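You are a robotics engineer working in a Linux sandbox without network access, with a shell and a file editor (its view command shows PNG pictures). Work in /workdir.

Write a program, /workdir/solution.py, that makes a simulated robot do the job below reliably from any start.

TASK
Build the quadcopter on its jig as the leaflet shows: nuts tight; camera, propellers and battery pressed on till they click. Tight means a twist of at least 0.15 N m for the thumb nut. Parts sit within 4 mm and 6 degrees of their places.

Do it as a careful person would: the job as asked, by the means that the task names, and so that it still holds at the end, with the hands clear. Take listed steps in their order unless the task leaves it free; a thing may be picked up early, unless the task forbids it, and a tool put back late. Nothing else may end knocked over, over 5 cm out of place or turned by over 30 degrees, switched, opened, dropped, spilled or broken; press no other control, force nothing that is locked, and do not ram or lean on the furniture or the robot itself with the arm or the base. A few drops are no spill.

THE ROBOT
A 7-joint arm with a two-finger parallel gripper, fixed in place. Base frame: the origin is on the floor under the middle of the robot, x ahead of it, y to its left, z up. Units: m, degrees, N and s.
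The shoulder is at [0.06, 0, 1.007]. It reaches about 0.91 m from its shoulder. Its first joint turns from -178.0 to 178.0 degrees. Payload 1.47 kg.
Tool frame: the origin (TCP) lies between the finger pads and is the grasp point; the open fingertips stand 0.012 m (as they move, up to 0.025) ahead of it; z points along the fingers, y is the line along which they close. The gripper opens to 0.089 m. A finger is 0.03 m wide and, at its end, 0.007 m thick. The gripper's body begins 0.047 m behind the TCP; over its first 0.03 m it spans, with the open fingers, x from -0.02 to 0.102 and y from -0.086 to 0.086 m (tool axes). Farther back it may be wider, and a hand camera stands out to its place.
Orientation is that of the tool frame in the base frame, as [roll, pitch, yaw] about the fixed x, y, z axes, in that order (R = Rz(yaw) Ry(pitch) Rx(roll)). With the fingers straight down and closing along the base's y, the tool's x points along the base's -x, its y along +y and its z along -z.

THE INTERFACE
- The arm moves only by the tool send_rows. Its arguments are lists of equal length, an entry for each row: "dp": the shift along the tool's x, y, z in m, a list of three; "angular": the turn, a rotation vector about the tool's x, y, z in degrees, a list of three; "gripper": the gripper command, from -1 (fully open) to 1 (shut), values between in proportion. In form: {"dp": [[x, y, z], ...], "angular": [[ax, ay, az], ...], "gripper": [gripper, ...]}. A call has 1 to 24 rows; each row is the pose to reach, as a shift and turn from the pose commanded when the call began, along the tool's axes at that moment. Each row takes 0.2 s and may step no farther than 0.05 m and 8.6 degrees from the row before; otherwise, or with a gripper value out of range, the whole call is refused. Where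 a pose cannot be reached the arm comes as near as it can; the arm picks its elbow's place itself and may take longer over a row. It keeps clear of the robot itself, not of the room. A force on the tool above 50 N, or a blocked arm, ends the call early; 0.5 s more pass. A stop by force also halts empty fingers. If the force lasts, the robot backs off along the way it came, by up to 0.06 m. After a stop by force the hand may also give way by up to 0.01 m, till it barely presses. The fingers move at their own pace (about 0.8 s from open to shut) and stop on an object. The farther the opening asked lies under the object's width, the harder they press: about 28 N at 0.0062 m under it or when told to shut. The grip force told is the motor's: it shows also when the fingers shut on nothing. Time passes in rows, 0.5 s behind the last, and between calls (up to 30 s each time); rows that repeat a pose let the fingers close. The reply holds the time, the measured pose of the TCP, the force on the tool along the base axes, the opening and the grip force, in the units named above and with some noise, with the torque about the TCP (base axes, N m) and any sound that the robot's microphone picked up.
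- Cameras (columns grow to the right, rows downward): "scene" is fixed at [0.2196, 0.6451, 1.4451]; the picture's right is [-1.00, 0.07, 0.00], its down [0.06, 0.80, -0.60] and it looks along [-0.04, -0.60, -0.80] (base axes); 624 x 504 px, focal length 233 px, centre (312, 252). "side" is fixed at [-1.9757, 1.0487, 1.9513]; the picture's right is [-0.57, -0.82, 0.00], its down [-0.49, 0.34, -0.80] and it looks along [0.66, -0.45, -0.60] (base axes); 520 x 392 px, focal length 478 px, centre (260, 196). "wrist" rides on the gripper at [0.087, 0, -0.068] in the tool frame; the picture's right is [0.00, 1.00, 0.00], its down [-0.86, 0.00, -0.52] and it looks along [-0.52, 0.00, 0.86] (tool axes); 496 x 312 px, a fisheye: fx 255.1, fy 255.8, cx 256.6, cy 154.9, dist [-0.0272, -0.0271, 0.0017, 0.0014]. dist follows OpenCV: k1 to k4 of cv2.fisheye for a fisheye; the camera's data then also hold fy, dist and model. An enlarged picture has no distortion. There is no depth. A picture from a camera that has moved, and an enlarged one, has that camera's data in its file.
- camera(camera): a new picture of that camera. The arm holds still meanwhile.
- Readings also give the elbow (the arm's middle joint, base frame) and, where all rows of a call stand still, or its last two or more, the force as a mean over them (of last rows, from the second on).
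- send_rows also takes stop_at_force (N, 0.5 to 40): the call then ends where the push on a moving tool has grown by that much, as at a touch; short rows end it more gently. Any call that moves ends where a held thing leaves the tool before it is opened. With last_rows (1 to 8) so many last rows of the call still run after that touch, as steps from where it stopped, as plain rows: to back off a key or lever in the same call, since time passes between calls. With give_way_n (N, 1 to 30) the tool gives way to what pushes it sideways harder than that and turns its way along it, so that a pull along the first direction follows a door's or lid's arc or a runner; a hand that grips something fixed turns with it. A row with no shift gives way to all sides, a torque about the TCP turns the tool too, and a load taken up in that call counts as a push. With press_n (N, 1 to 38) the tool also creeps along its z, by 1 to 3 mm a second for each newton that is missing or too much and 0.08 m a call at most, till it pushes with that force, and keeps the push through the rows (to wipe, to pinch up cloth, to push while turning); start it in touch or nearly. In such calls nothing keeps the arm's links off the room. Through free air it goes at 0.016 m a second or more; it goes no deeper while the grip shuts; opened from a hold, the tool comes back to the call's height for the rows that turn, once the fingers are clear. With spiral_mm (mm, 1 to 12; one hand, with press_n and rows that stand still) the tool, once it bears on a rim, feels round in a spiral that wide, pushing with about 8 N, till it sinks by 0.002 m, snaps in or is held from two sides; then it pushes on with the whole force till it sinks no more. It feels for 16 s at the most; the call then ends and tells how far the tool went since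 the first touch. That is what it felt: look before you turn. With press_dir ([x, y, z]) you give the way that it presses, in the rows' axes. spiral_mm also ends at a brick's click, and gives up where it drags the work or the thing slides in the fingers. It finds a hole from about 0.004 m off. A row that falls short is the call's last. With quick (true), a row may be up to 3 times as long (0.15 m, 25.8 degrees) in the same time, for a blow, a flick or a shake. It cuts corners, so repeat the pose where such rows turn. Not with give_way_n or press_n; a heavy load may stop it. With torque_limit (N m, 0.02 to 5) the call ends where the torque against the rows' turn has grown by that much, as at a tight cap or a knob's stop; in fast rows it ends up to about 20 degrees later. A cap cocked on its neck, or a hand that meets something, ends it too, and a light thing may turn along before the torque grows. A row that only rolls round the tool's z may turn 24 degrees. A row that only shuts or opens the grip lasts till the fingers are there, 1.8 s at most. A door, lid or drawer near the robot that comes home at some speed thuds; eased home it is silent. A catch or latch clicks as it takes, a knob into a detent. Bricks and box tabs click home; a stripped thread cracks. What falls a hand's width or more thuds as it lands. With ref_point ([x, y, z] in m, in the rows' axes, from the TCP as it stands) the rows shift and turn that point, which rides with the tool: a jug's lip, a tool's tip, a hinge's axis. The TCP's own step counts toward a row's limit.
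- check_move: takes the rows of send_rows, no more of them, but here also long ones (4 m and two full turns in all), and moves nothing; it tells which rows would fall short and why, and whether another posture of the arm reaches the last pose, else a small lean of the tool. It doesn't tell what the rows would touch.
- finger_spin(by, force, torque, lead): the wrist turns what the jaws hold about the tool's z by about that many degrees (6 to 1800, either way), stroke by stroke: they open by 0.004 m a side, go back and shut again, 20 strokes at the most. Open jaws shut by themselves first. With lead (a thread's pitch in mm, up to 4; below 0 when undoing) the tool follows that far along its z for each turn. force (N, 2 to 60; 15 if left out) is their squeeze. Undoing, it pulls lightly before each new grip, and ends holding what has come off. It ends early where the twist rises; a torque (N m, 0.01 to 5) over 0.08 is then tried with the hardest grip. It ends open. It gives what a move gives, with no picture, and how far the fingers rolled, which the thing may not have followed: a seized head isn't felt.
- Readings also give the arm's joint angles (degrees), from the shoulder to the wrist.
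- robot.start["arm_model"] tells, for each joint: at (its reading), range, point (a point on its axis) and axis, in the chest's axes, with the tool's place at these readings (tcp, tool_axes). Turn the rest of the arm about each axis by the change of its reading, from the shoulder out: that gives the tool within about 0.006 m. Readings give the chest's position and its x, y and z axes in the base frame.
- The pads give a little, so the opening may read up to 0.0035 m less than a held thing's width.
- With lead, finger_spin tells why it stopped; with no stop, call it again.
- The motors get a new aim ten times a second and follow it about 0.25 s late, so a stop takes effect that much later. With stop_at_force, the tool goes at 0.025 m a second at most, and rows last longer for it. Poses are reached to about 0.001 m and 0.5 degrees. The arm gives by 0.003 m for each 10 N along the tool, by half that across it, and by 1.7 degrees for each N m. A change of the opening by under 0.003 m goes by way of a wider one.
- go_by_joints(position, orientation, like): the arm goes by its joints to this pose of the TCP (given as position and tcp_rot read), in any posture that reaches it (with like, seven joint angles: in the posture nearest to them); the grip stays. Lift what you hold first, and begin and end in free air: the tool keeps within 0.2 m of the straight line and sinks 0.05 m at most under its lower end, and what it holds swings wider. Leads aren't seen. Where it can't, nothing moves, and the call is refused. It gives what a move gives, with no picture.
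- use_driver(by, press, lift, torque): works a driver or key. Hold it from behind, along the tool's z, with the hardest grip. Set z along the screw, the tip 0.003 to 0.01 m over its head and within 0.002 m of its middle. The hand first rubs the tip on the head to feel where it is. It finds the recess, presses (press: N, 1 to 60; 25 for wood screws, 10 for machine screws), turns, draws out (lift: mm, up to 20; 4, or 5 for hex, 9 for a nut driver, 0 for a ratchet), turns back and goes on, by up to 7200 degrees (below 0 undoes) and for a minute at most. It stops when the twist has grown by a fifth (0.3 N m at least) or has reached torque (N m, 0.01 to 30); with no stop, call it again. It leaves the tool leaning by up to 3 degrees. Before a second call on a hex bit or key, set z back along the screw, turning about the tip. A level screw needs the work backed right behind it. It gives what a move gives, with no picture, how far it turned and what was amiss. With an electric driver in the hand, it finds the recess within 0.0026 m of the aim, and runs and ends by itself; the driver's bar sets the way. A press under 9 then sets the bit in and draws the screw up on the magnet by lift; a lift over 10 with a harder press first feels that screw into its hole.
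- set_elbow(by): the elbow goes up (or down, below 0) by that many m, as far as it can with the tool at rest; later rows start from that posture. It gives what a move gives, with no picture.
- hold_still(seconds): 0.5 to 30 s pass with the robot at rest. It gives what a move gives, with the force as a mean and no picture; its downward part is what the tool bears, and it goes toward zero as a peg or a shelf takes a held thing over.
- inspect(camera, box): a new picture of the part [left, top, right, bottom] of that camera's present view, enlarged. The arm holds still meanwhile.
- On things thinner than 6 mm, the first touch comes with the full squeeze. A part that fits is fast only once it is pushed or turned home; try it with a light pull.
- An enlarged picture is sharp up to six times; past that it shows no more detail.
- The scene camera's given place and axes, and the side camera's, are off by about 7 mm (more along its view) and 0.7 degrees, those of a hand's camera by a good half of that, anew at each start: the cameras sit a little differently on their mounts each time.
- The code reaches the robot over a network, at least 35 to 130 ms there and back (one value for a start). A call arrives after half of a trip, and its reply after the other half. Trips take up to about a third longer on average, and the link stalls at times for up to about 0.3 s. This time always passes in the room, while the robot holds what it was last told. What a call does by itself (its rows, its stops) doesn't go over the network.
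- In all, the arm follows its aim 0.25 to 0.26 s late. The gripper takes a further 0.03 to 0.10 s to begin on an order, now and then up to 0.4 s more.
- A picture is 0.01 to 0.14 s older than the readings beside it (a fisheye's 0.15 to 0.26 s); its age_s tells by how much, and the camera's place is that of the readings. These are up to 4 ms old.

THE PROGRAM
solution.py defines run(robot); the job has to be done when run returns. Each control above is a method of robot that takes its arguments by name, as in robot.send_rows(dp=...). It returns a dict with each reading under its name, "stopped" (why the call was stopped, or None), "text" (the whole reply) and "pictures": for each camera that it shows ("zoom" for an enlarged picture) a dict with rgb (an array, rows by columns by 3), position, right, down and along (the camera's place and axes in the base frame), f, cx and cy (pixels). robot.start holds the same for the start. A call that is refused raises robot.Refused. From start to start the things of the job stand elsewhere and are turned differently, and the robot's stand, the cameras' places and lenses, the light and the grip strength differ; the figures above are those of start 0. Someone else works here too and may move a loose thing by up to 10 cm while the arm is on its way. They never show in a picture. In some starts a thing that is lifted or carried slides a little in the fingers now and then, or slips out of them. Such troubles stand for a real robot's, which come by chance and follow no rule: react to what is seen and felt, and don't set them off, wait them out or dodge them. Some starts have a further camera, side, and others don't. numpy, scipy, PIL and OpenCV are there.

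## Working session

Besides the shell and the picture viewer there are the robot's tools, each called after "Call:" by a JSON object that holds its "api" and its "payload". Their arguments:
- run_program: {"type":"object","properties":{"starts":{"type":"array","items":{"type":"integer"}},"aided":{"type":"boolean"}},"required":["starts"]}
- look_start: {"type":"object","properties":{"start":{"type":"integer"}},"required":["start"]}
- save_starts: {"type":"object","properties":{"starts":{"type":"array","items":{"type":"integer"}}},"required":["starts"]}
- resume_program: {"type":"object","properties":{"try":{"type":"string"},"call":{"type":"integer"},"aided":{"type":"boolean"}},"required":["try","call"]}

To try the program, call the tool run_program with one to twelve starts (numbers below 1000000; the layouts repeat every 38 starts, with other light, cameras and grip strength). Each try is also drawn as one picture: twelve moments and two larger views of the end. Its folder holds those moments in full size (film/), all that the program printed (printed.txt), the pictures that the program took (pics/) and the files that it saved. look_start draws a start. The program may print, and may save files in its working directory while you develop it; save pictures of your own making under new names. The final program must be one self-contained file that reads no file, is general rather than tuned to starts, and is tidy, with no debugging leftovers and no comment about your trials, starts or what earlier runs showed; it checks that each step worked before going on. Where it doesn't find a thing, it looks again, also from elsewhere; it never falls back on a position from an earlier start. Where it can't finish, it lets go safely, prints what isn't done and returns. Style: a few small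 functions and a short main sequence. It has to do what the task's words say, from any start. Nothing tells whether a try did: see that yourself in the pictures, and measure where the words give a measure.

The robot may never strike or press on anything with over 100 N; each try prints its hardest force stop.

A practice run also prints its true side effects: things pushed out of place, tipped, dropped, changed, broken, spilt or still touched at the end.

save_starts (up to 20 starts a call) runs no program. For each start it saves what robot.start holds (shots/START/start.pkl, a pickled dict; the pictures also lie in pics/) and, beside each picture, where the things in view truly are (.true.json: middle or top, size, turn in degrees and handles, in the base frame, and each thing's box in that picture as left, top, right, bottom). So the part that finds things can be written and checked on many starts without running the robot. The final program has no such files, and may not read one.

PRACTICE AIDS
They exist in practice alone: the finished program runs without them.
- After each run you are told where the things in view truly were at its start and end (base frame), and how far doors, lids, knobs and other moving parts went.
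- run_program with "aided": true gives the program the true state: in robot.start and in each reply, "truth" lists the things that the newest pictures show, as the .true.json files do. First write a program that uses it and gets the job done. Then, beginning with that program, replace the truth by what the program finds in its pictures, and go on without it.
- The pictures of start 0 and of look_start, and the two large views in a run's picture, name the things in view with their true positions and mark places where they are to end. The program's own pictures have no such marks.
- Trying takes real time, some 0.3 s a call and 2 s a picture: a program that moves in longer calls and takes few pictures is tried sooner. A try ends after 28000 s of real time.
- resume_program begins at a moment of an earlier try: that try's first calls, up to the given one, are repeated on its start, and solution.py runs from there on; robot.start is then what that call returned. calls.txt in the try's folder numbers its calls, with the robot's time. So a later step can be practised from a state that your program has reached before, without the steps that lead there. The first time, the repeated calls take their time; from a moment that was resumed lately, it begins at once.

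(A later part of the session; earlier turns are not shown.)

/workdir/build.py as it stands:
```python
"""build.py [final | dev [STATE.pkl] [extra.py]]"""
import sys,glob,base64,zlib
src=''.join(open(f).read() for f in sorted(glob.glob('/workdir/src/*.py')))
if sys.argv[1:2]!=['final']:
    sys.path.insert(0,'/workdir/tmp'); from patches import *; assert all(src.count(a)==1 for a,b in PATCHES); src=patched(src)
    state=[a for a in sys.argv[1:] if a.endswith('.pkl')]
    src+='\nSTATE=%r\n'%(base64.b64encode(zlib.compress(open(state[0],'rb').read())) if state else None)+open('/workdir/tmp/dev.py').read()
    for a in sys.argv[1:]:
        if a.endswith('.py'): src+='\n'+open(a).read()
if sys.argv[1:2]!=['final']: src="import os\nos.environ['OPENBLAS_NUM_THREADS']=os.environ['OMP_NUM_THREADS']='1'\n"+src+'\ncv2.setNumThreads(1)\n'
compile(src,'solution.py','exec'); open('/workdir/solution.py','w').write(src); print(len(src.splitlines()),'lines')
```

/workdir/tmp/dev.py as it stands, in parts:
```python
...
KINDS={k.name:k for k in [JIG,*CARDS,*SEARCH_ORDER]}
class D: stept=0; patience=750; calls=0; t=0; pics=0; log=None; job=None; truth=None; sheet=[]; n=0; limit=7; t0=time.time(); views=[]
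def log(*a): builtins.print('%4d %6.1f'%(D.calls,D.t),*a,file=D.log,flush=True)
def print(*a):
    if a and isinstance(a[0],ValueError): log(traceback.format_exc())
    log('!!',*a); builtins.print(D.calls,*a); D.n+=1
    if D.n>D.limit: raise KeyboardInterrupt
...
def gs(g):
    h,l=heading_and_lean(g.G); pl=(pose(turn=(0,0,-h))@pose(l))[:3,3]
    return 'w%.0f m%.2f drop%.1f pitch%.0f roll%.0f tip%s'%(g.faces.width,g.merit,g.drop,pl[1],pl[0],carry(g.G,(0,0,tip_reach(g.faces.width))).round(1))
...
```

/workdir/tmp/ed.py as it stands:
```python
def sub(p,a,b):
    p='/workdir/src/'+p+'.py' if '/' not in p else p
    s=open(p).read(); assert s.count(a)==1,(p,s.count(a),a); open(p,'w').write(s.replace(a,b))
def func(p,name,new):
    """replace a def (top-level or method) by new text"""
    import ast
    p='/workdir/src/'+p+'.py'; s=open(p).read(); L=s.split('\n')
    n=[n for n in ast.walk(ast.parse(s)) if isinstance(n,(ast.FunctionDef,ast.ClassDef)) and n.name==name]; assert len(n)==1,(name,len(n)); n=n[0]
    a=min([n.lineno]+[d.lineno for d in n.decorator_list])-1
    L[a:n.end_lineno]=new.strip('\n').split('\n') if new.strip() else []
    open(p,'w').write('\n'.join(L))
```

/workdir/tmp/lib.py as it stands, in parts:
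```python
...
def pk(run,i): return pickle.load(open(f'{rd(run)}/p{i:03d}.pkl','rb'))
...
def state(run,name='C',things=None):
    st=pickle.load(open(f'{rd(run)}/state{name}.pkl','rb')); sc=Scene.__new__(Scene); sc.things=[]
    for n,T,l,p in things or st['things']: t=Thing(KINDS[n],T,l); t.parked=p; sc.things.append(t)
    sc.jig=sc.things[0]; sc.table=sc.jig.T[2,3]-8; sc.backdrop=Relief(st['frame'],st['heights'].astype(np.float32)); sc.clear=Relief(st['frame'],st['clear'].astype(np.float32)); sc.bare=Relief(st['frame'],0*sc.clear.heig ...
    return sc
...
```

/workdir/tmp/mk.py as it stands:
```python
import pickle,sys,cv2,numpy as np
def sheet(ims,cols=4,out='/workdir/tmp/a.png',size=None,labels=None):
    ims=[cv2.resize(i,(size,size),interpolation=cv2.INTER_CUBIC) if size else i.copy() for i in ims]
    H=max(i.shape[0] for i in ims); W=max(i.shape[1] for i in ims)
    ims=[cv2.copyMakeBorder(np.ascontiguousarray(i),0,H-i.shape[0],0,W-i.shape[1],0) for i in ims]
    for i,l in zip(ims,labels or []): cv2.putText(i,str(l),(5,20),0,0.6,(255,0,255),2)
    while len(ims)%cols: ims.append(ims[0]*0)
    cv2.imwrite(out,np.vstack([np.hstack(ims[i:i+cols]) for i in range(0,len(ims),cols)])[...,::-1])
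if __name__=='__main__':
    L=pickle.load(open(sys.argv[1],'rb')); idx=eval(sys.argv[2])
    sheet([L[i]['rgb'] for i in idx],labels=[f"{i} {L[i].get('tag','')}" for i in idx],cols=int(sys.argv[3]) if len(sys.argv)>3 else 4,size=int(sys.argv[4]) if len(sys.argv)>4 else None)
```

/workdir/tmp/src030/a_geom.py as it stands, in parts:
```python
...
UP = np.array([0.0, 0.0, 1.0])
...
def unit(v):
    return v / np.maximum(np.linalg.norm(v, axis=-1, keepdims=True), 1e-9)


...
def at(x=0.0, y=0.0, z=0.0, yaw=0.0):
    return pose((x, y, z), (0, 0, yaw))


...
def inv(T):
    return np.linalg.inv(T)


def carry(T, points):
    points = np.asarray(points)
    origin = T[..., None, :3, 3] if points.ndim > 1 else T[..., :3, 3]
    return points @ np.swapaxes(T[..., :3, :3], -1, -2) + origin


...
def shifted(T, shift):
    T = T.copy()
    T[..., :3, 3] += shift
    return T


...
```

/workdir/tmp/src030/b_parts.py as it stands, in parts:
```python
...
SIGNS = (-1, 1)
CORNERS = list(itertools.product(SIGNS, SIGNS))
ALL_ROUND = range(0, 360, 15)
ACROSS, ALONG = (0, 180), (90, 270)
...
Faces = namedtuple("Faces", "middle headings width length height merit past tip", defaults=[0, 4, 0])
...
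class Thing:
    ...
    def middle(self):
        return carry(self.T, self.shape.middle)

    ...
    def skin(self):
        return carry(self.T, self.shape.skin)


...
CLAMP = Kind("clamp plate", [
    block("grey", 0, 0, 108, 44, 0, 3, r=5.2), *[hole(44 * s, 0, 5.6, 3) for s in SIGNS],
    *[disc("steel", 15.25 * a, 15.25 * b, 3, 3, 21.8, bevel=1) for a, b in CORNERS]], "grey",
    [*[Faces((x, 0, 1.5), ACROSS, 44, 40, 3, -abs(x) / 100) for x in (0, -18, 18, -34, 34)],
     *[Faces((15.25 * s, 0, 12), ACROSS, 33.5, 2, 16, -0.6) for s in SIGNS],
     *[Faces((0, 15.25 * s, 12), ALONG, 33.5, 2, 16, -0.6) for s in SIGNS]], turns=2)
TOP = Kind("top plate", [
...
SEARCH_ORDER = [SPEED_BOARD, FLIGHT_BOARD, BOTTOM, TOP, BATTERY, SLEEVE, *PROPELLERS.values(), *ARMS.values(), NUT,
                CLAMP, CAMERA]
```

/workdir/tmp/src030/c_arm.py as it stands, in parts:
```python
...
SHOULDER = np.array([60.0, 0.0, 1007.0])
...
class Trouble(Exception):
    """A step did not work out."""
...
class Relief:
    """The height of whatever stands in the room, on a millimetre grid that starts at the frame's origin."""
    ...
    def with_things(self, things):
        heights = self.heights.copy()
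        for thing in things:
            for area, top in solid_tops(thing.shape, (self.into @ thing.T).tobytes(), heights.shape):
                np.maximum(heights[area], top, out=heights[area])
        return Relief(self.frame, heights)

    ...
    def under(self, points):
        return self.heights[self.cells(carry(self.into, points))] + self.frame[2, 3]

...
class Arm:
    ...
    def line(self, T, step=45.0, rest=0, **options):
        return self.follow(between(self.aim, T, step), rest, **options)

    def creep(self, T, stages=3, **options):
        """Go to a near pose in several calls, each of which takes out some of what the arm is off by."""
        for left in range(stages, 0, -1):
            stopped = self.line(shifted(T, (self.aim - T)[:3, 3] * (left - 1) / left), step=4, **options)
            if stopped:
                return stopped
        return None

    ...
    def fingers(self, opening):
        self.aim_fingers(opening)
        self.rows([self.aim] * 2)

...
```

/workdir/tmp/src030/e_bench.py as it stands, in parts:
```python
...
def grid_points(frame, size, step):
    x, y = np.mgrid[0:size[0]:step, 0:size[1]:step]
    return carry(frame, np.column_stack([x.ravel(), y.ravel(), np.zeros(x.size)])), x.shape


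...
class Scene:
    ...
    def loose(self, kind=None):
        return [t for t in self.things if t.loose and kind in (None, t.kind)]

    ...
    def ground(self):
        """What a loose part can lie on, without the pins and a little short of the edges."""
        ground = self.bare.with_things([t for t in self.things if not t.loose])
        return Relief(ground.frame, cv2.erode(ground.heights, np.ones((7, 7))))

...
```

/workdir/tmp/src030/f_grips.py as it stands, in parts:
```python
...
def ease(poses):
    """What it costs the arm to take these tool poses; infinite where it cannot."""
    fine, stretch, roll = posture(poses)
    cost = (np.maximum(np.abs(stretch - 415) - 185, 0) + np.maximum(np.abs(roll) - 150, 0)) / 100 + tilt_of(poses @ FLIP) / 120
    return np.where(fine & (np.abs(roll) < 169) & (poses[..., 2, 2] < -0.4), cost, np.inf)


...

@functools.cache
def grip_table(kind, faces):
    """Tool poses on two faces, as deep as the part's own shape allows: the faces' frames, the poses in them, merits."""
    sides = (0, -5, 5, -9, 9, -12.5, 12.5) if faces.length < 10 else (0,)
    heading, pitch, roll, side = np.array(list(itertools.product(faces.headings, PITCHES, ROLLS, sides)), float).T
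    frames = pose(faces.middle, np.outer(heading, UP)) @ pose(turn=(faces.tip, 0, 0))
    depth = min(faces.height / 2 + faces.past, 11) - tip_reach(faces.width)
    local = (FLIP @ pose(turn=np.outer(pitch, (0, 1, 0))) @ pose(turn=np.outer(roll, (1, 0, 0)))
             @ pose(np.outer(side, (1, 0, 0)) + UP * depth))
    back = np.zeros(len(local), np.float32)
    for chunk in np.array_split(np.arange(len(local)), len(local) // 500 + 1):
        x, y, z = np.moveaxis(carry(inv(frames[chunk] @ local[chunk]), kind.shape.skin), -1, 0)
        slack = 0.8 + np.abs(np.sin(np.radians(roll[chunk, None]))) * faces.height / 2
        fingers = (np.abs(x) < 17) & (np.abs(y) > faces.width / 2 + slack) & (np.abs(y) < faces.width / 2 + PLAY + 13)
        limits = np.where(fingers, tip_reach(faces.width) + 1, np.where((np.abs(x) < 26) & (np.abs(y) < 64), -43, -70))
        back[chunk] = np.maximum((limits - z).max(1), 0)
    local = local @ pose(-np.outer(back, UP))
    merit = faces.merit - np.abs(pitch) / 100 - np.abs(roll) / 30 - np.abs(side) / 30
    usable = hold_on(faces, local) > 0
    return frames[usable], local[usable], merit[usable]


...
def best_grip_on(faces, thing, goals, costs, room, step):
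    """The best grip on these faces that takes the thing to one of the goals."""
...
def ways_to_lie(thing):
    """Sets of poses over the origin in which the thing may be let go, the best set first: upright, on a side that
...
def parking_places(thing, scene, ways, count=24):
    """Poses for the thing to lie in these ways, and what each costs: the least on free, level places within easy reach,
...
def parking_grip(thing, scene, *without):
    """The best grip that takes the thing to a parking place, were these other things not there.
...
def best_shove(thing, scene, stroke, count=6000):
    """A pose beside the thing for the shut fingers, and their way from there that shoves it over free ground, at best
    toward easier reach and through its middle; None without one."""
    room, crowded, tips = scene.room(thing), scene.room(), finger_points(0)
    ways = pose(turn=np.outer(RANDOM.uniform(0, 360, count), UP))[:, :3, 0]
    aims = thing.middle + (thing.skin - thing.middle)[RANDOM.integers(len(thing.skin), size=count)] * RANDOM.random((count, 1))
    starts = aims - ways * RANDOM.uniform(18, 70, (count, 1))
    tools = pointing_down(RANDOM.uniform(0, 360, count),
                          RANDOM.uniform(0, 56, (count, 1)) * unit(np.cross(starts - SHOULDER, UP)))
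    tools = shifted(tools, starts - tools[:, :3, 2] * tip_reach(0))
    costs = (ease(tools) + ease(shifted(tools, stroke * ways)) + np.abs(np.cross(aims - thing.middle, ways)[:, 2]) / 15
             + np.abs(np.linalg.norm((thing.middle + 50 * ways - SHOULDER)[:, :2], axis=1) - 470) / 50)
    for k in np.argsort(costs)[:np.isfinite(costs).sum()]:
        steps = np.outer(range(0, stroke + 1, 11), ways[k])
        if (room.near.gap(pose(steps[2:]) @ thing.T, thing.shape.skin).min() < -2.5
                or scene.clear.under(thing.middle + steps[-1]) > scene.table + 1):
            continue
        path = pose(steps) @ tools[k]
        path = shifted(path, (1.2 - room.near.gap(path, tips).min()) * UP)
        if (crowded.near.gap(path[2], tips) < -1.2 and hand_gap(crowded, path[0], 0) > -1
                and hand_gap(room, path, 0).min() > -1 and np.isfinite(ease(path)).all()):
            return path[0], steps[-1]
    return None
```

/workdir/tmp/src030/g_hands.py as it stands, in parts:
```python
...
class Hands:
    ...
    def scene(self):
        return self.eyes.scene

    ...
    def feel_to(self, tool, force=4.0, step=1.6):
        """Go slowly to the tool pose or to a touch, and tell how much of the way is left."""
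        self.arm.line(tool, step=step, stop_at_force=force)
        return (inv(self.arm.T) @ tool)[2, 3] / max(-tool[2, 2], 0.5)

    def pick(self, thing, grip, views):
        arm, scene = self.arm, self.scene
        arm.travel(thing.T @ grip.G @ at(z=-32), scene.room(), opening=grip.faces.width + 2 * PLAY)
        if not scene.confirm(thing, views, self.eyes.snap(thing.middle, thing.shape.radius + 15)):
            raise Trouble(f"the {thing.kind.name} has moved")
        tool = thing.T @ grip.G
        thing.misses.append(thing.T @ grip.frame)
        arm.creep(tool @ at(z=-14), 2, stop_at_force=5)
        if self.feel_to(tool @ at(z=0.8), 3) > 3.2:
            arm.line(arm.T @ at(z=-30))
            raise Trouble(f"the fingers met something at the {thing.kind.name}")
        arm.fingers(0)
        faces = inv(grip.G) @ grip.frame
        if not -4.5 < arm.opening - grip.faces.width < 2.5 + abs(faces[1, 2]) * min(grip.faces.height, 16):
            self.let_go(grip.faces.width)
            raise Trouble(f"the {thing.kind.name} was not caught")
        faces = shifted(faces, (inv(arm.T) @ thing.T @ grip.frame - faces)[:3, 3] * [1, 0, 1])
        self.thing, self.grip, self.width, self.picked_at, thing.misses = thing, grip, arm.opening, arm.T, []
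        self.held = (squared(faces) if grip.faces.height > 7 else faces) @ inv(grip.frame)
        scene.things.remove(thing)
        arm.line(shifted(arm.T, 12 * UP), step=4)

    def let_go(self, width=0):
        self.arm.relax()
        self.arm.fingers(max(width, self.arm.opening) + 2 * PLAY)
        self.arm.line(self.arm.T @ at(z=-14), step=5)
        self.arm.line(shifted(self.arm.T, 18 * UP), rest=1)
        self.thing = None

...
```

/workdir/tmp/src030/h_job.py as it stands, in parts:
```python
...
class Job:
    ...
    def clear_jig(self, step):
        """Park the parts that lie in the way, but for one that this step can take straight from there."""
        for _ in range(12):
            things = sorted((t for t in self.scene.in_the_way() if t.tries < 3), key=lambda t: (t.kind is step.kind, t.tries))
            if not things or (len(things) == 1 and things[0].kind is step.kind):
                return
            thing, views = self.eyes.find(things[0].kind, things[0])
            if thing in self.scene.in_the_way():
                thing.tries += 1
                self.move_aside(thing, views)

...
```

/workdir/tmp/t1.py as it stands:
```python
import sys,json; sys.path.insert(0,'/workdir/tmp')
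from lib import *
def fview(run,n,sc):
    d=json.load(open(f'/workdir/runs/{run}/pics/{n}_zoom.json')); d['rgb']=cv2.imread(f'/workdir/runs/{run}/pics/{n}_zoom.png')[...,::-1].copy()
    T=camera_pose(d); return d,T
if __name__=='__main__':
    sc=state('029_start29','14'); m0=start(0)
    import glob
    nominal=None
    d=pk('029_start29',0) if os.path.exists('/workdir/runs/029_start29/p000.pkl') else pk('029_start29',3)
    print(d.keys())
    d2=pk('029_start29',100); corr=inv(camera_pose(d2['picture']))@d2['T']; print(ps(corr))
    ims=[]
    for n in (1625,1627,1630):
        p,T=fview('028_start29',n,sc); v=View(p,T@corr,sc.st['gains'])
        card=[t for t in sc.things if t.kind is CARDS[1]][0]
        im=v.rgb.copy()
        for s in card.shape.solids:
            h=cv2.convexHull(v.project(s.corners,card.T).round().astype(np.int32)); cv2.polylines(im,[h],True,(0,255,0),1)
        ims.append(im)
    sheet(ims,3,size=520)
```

```bash
cd /workdir/tmp; python - <<'E'
from ed import *
sub('g_hands','''        tool = thing.T @ grip.G
        thing.misses.append(thing.T @ grip.frame)
        arm.creep(tool @ at(z=-14), 2, stop_at_force=5)
        if self.feel_to(tool @ at(z=0.8), 3) > 3.2:
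            arm.line(arm.T @ at(z=-30))
            raise Trouble(f"the fingers met something at the {thing.kind.name}")
        arm.fingers(0)
        faces = inv(grip.G) @ grip.frame
        if not -4.5 < arm.opening - grip.faces.width < 2.5 + abs(faces[1, 2]) * min(grip.faces.height, 16):
            self.let_go(grip.faces.width)
''','''        thing.misses.append(thing.T @ grip.frame)
        if not any(self.reach_down(thing.T @ grip.G @ at(y=aside)) for aside in (0, -2.8, 2.8)):
            arm.line(arm.T @ at(z=-30))
            raise Trouble(f"the fingers met something at the {thing.kind.name}")
        arm.fingers(0)
        faces, width = inv(grip.G) @ grip.frame, grip.faces.width
        if not max(width - 4.5, 1) < arm.opening < width + 2.5 + abs(faces[1, 2]) * min(grip.faces.height, 16):
            self.let_go(width)
''')
sub('g_hands','''    def pick(self, thing, grip, views):
''','''    def reach_down(self, tool):
        """Go the last bit to the tool pose along the fingers, and tell whether they got there."""
        self.arm.creep(tool @ at(z=-14), 2, stop_at_force=5)
        return self.feel_to(tool @ at(z=0.8), 3) < 3.2

    def pick(self, thing, grip, views):
        """Take the part and lift it; if it lies partly under the quadcopter, draw it out first."""
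''')
sub('g_hands','''        scene.things.remove(thing)
        arm.line(shifted(arm.T, 12 * UP), step=4)
''','''        scene.things.remove(thing)
        covered = thing.skin[scene.ground().under(thing.skin) > thing.skin[:, 2] + 8]
        if len(covered):
            arm.line(shifted(arm.T, UP + 30 * unit((thing.middle - covered.mean(0)) * [1, 1, 0])), step=3, stop_at_force=4)
        arm.line(shifted(arm.T, 12 * UP), step=4)
''')
sub('h_job','if t.tries < 3), key','if t.tries < 6), key')
sub('f_grips','''    costs = (ease(tools) + ease(shifted(tools, stroke * ways)) + np.abs(np.cross(aims - thing.middle, ways)[:, 2]) / 15
             + np.abs(np.linalg.norm((thing.middle + 50 * ways - SHOULDER)[:, :2], axis=1) - 470) / 50)
''','''    ends = thing.middle + 50 * ways
    reach, limit = np.linalg.norm((ends - SHOULDER)[:, :2], axis=1), max(math.dist(thing.middle[:2], SHOULDER[:2]), 700)
    costs = (ease(tools) + ease(shifted(tools, stroke * ways)) + np.abs(np.cross(aims - thing.middle, ways)[:, 2]) / 15
             + np.where(reach < limit, np.abs(reach - 470) / 50, np.inf) + (scene.workplace.under(ends) > scene.table + 1))
''')
sub('f_grips','''toward easier reach and through its middle; None without one."""''','''toward easier reach, away from the quadcopter and through its middle; None without one."""''')
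sub('b_parts','''     *[Faces((0, 15.25 * s, 12), ALONG, 33.5, 2, 16, -0.6) for s in SIGNS]], turns=2)''','''     *[Faces((0, 15.25 * s, 12), ALONG, 33.5, 2, 16, -0.6) for s in SIGNS], Faces((0, 0, 12), (45, 135, 225, 315), 46, 2, 16, -0.6),
     *[Faces((15.25 * a, 15.25 * b, 12), ALL_ROUND, 3, 2, 16, -1.2) for a, b in CORNERS]], turns=2)''')
E
grep -n "def at" -A6 ../src/a_geom.py; sed -n '/^class Shape/,/def outline/p' ../src/a_geom.py; cat patches.py
cat > t17.py <<'E'
from t1 import *
for run,i in (('030_start107',86),('030_start107',110),('030_start107',112),('030_start107',122)):
    sc=state(run,'05',pk(run,i+1 if i>86 else i)['things']); cl=sc.loose(CLAMP)[0]
    def jf(p): return carry(inv(sc.jig.T),p).round()
    t0=time.time(); g=parking_grip(cl,sc); print(jf(cl.middle),gs(g),g and g.faces.middle,g and jf(g.goal[:3,3]),'%.1fs'%(time.time()-t0))
    room=sc.room(cl); goals,costs=parking_places(cl,sc,next(ways_to_lie(cl)))
    for f in CLAMP.faces:
        g=best_grip_on(f,cl,goals,costs,room,None)
        if g: print('    ',f.middle,gs(g))
    for s in 66,33:
        r=best_shove(cl,sc,s); print('  shove',r and r[1].round())
E
timeout 570 python t17.py
```

```text
44:def at(x=0.0, y=0.0, z=0.0, yaw=0.0):
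45-    return pose((x, y, z), (0, 0, yaw))
46-
47-
48-def from_axes(x, y, z, origin):
49-    return np.vstack([np.column_stack([x, y, z, origin]), [0, 0, 0, 1]])
50-
class Shape:
    """Solids in one frame, with points spread along their edges."""
    WAYS = unit(np.array([w for w in itertools.product(range(-2, 3), repeat=3) if max(map(abs, w)) == 2], float))

    def __init__(self, solids):
        self.solids = solids
        self.colours = np.array([COLOURS.index(s.colour) for s in solids] + [0])
        self.corners = np.vstack([s.corners for s in solids])
        self.low, self.high = self.corners.min(0), self.corners.max(0)
        self.middle = (self.low + self.high) / 2
        self.radius = np.linalg.norm(self.corners - self.middle, axis=1).max()
        edges = np.vstack([s.edges for s in solids])
        length = np.linalg.norm(edges[:, 1] - edges[:, 0], axis=1)
        reach = np.cumsum(length)
        marks = np.arange(0.3, reach[-1], math.sqrt(self.radius) / 5)
        k = np.searchsorted(reach, marks)
        self.along = unit(edges[k, 1] - edges[k, 0])
        self.points = edges[k, 1] - self.along * (reach[k] - marks)[:, None]
        self.normals = edges[k, 2:]
        _, few = np.unique(np.round(self.points / 3), axis=0, return_index=True)
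        self.skin = self.points[few]
        self.pairs = np.zeros((len(self.WAYS), 2, 96, 3), np.float32)
        self.pair_colours = np.zeros((len(self.WAYS), 96), int)

    def outline(self, eye):
PATCHES=[("        if found < max(0.45, rival","        self.check = T, found, rival\n        if found < max(0.45, rival"),
("thing.T = self.right_way_up(thing, best.T, views)","thing.T, thing.fit = self.right_way_up(thing, best.T, views), fit"),
("thing.T = self.right_way_up(thing, thing.T, self.views_of(thing, views))","thing.T, thing.fit = self.right_way_up(thing, thing.T, self.views_of(thing, views)), fit"),
("        seen = np.linalg.norm(view.project(shape.skin, slid)","        self.fits = (T, found), (slid, best)\n        seen = np.linalg.norm(view.project(shape.skin, slid)")]
def patched(s):
    for a,b in PATCHES: s=s.replace(a,b)
    return s
[-127.  391.    6.] w46 m-3.73 drop0.0 pitch-55 roll-0 tip[-5.9  5.9 17.2] (0, 0, 12) [176. 148.  -3.] 2.4s
     (0, -15.25, 12) w34 m-4.66 drop0.0 pitch46 roll-20 tip[-2.6 -4.9 14.4]
     (0, 0, 12) w46 m-3.73 drop0.0 pitch-55 roll-0 tip[-5.9  5.9 17.2]
     (-15.25, -15.25, 12) w3 m-4.35 drop0.0 pitch-55 roll-0 tip[-21.1  -9.4  17.2]
     (15.25, -15.25, 12) w3 m-3.89 drop0.0 pitch-45 roll-0 tip[ 12.1 -12.1  14.6]
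  shove None
  shove [  5. -33.   0.]
[-108.  413.    3.] w3 m-3.24 drop0.0 pitch-36 roll-0 tip[-14.2  14.6  10.3] (-15.25, 15.25, 12) [152.  76.  -2.] 0.6s
     (0, 0, 12) w46 m-3.20 drop0.0 pitch-45 roll-0 tip[-0.2  0.2 12.3]
     (-15.25, -15.25, 12) w3 m-4.52 drop0.0 pitch-45 roll-12 tip[-16.  -14.4  13. ]
     (-15.25, 15.25, 12) w3 m-3.27 drop0.0 pitch-36 roll-0 tip[-14.2  14.6  10.3]
     (15.25, 15.25, 12) w3 m-4.26 drop0.0 pitch-45 roll-5 tip[18.3 14.5 15.9]
  shove None
  shove None
[-149.  413.    2.] w3 m-4.19 drop0.0 pitch-55 roll-0 tip[ 9.3 -9.3 17.1] (15.25, -15.25, 12) [152.  76.  -2.] 0.5s
     (15.25, -15.25, 12) w3 m-4.18 drop0.0 pitch-55 roll-0 tip[ 9.3 -9.3 17.1]
  shove None
  shove None
[-151.  415.    2.] w3 m-4.31 drop0.0 pitch-55 roll-0 tip[ 13.5 -13.5  16.4] (15.25, -15.25, 12) [152.  76.  -2.] 0.4s
     (15.25, -15.25, 12) w3 m-4.30 drop0.0 pitch-55 roll-0 tip[ 13.5 -13.5  16.4]
  shove None
  shove None
```

```bash
cd /workdir/tmp; python - <<'E'
from ed import *
sub('f_grips','''@functools.cache
def grip_table(kind, faces):
''','''def surface(kind):
    """Points along the edges of a part, and all over its top."""
    relief = Relief(at(-100, -100, -9), np.zeros((200, 200), np.float32)).with_things([Thing(kind, np.eye(4))])
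    points, _ = grid_points(relief.frame, relief.heights.shape, 3)
    points[:, 2] = relief.under(points)
    return np.vstack([kind.shape.skin, points[points[:, 2] > 0]])


@functools.cache
def grip_table(kind, faces):
''')
sub('f_grips','''    back = np.zeros(len(local), np.float32)
''','''    back, points = np.zeros(len(local), np.float32), surface(kind)
''')
sub('f_grips','''local[chunk]), kind.shape.skin), -1, 0)''','''local[chunk]), points), -1, 0)''')
E
cat > t18.py <<'E'
from lib import *
G=grip_table.__wrapped__.__globals__; new=G['surface']
for k in SEARCH_ORDER:
    out=[]
    for f in k.faces:
        G['surface']=lambda kind:kind.shape.skin; t0=time.time(); a=grip_table.__wrapped__(k,f); t1=time.time()
        G['surface']=new; b=grip_table.__wrapped__(k,f); t2=time.time()
        out.append('%d>%d %.1f>%.1fs'%(len(a[2]),len(b[2]),t1-t0,t2-t1))
    print(k.name,len(k.shape.skin),len(new(k)),' | '.join(out))
E
timeout 570 python t18.py;  timeout 570 python t17.py
```

```text
speed controller 391 594 142>142 0.0>0.0s
flight controller 316 511 140>140 0.0>0.0s
bottom plate 637 1565 114>112 0.0>0.0s | 102>100 0.0>0.0s | 104>104 0.0>0.0s | 21186>20990 0.9>1.6s | 23086>22830 0.8>1.6s
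top plate 385 926 130>130 0.0>0.0s | 22>22 0.0>0.0s
battery 281 461 144>144 0.0>0.0s | 434>434 0.0>0.0s
sleeve 120 133 36456>36456 0.3>0.3s
yellow propeller 162 294 1352>1324 0.0>0.0s | 614>542 0.0>0.0s | 666>666 0.0>0.0s | 231>229 0.0>0.0s | 231>229 0.0>0.0s
red propeller 161 292 1342>1324 0.0>0.0s | 600>600 0.0>0.0s | 632>600 0.0>0.0s | 230>229 0.0>0.0s | 230>229 0.0>0.0s
yellow motor arm 442 638 106>106 0.0>0.0s | 118>114 0.0>0.0s | 118>116 0.0>0.0s | 11842>11554 0.5>0.6s
red motor arm 442 638 106>106 0.0>0.0s | 118>114 0.0>0.0s | 118>116 0.0>0.0s | 11842>11554 0.5>0.6s
thumb nut 146 198 21720>21720 0.2>0.3s
clamp plate 297 835 118>118 0.0>0.0s | 128>128 0.0>0.0s | 128>126 0.0>0.0s | 166>162 0.0>0.0s | 168>162 0.0>0.0s | 690>686 0.0>0.1s | 692>686 0.0>0.1s | 946>672 0.0>0.1s | 942>672 0.0>0.1s | 1264>1116 0.1>0.1s | 13656>12138 0.4>0.9s | 13700>12270 0.4>0.9s | 13830>12250 0.4>0.8s | 13488>12268 0.4>0.9s
camera 139 187 434>434 0.0>0.0s | 2304>2304 0.0>0.0s
[-127.  391.    6.] w46 m-3.73 drop0.0 pitch-55 roll-0 tip[-5.9  5.9 17.2] (0, 0, 12) [176. 148.  -3.] 4.5s
     (0, 0, 12) w46 m-3.74 drop0.0 pitch-55 roll-0 tip[-5.9  5.9 17.2]
     (-15.25, -15.25, 12) w3 m-4.31 drop0.0 pitch-55 roll-0 tip[-21.1  -9.4  17.2]
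     (15.25, -15.25, 12) w3 m-3.90 drop0.0 pitch-45 roll-0 tip[ 12.2 -12.2  14.7]
  shove None
  shove [  1. -33.   0.]
[-108.  413.    3.] w3 m-3.44 drop0.0 pitch-36 roll-0 tip[-16.3  15.8  13.6] (-15.25, 15.25, 12) [152.  76.  -2.] 0.6s
     (0, 0, 12) w46 m-4.19 drop0.0 pitch-55 roll5 tip[ 3.9 -3.8 19.2]
     (-15.25, -15.25, 12) w3 m-5.10 drop0.0 pitch-45 roll-12 tip[-13.8 -15.   18. ]
     (-15.25, 15.25, 12) w3 m-3.39 drop0.0 pitch-36 roll-0 tip[-16.3  15.8  13.6]
     (15.25, 15.25, 12) w3 m-4.23 drop0.0 pitch-55 roll0 tip[27.4  8.2 17.4]
  shove None
  shove [-16. -29.   0.]
[-149.  413.    2.] w3 m-4.14 drop0.0 pitch-55 roll-0 tip[ 9.3 -9.3 17.1] (15.25, -15.25, 12) [152.  76.  -2.] 0.5s
     (15.25, -15.25, 12) w3 m-4.13 drop0.0 pitch-55 roll-0 tip[ 9.3 -9.3 17.1]
  shove None
  shove None
[-151.  415.    2.] w3 m-4.32 drop0.0 pitch-55 roll-0 tip[ 13.7 -13.7  16.5] (15.25, -15.25, 12) [152.  76.  -2.] 0.4s
     (15.25, -15.25, 12) w3 m-4.30 drop0.0 pitch-55 roll-0 tip[ 13.7 -13.7  16.5]
  shove None
  shove None
```

```bash
cd /workdir/tmp; sed -i 's/patience=750/patience=1000/; s/limit=7;/limit=12;/' dev.py; awk 'length>130{print FILENAME": "FNR}' ../src/*.py; python - <<'E'
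from ed import *
sub('b_parts','''for s in SIGNS], Faces((0, 0, 12), (45, 135, 225, 315), 46, 2, 16, -0.6),
''','''for s in SIGNS],
     Faces((0, 0, 12), (45, 135, 225, 315), 46, 2, 16, -0.6),
''')
E
(timeout 400 python fake.py 025_start76 1 0.1 | tail -3) & (timeout 400 python fake.py 029_start31 2 0.15 | grep -i -A1 'clamp\|calls'); wait; cd ..; python build.py && python -c "import solution" && cp -r src tmp/src031
```

```text
../src/b_parts.py: 124
pick yellow propeller w14 m1.28 drop0.0 pitch0 roll0 tip[0.  0.  1.8]
pick battery w30 m0.91 drop0.0 pitch20 roll0 tip[ 0.2 -0.  11.5]
calls 689 time 1272.9000000000012
pick clamp plate w3 m-2.81 drop0.0 pitch-45 roll-0 tip[-12.2  12.2  14.7]
pick clamp plate w44 m0.86 drop0.0 pitch0 roll0 tip[0.  0.  0.3]
pick speed controller w41 m1.29 drop1.0 pitch0 roll0 tip[ 0.  0. -1.]
--
calls 676 time 1275.8000000000002
2261 lines
```

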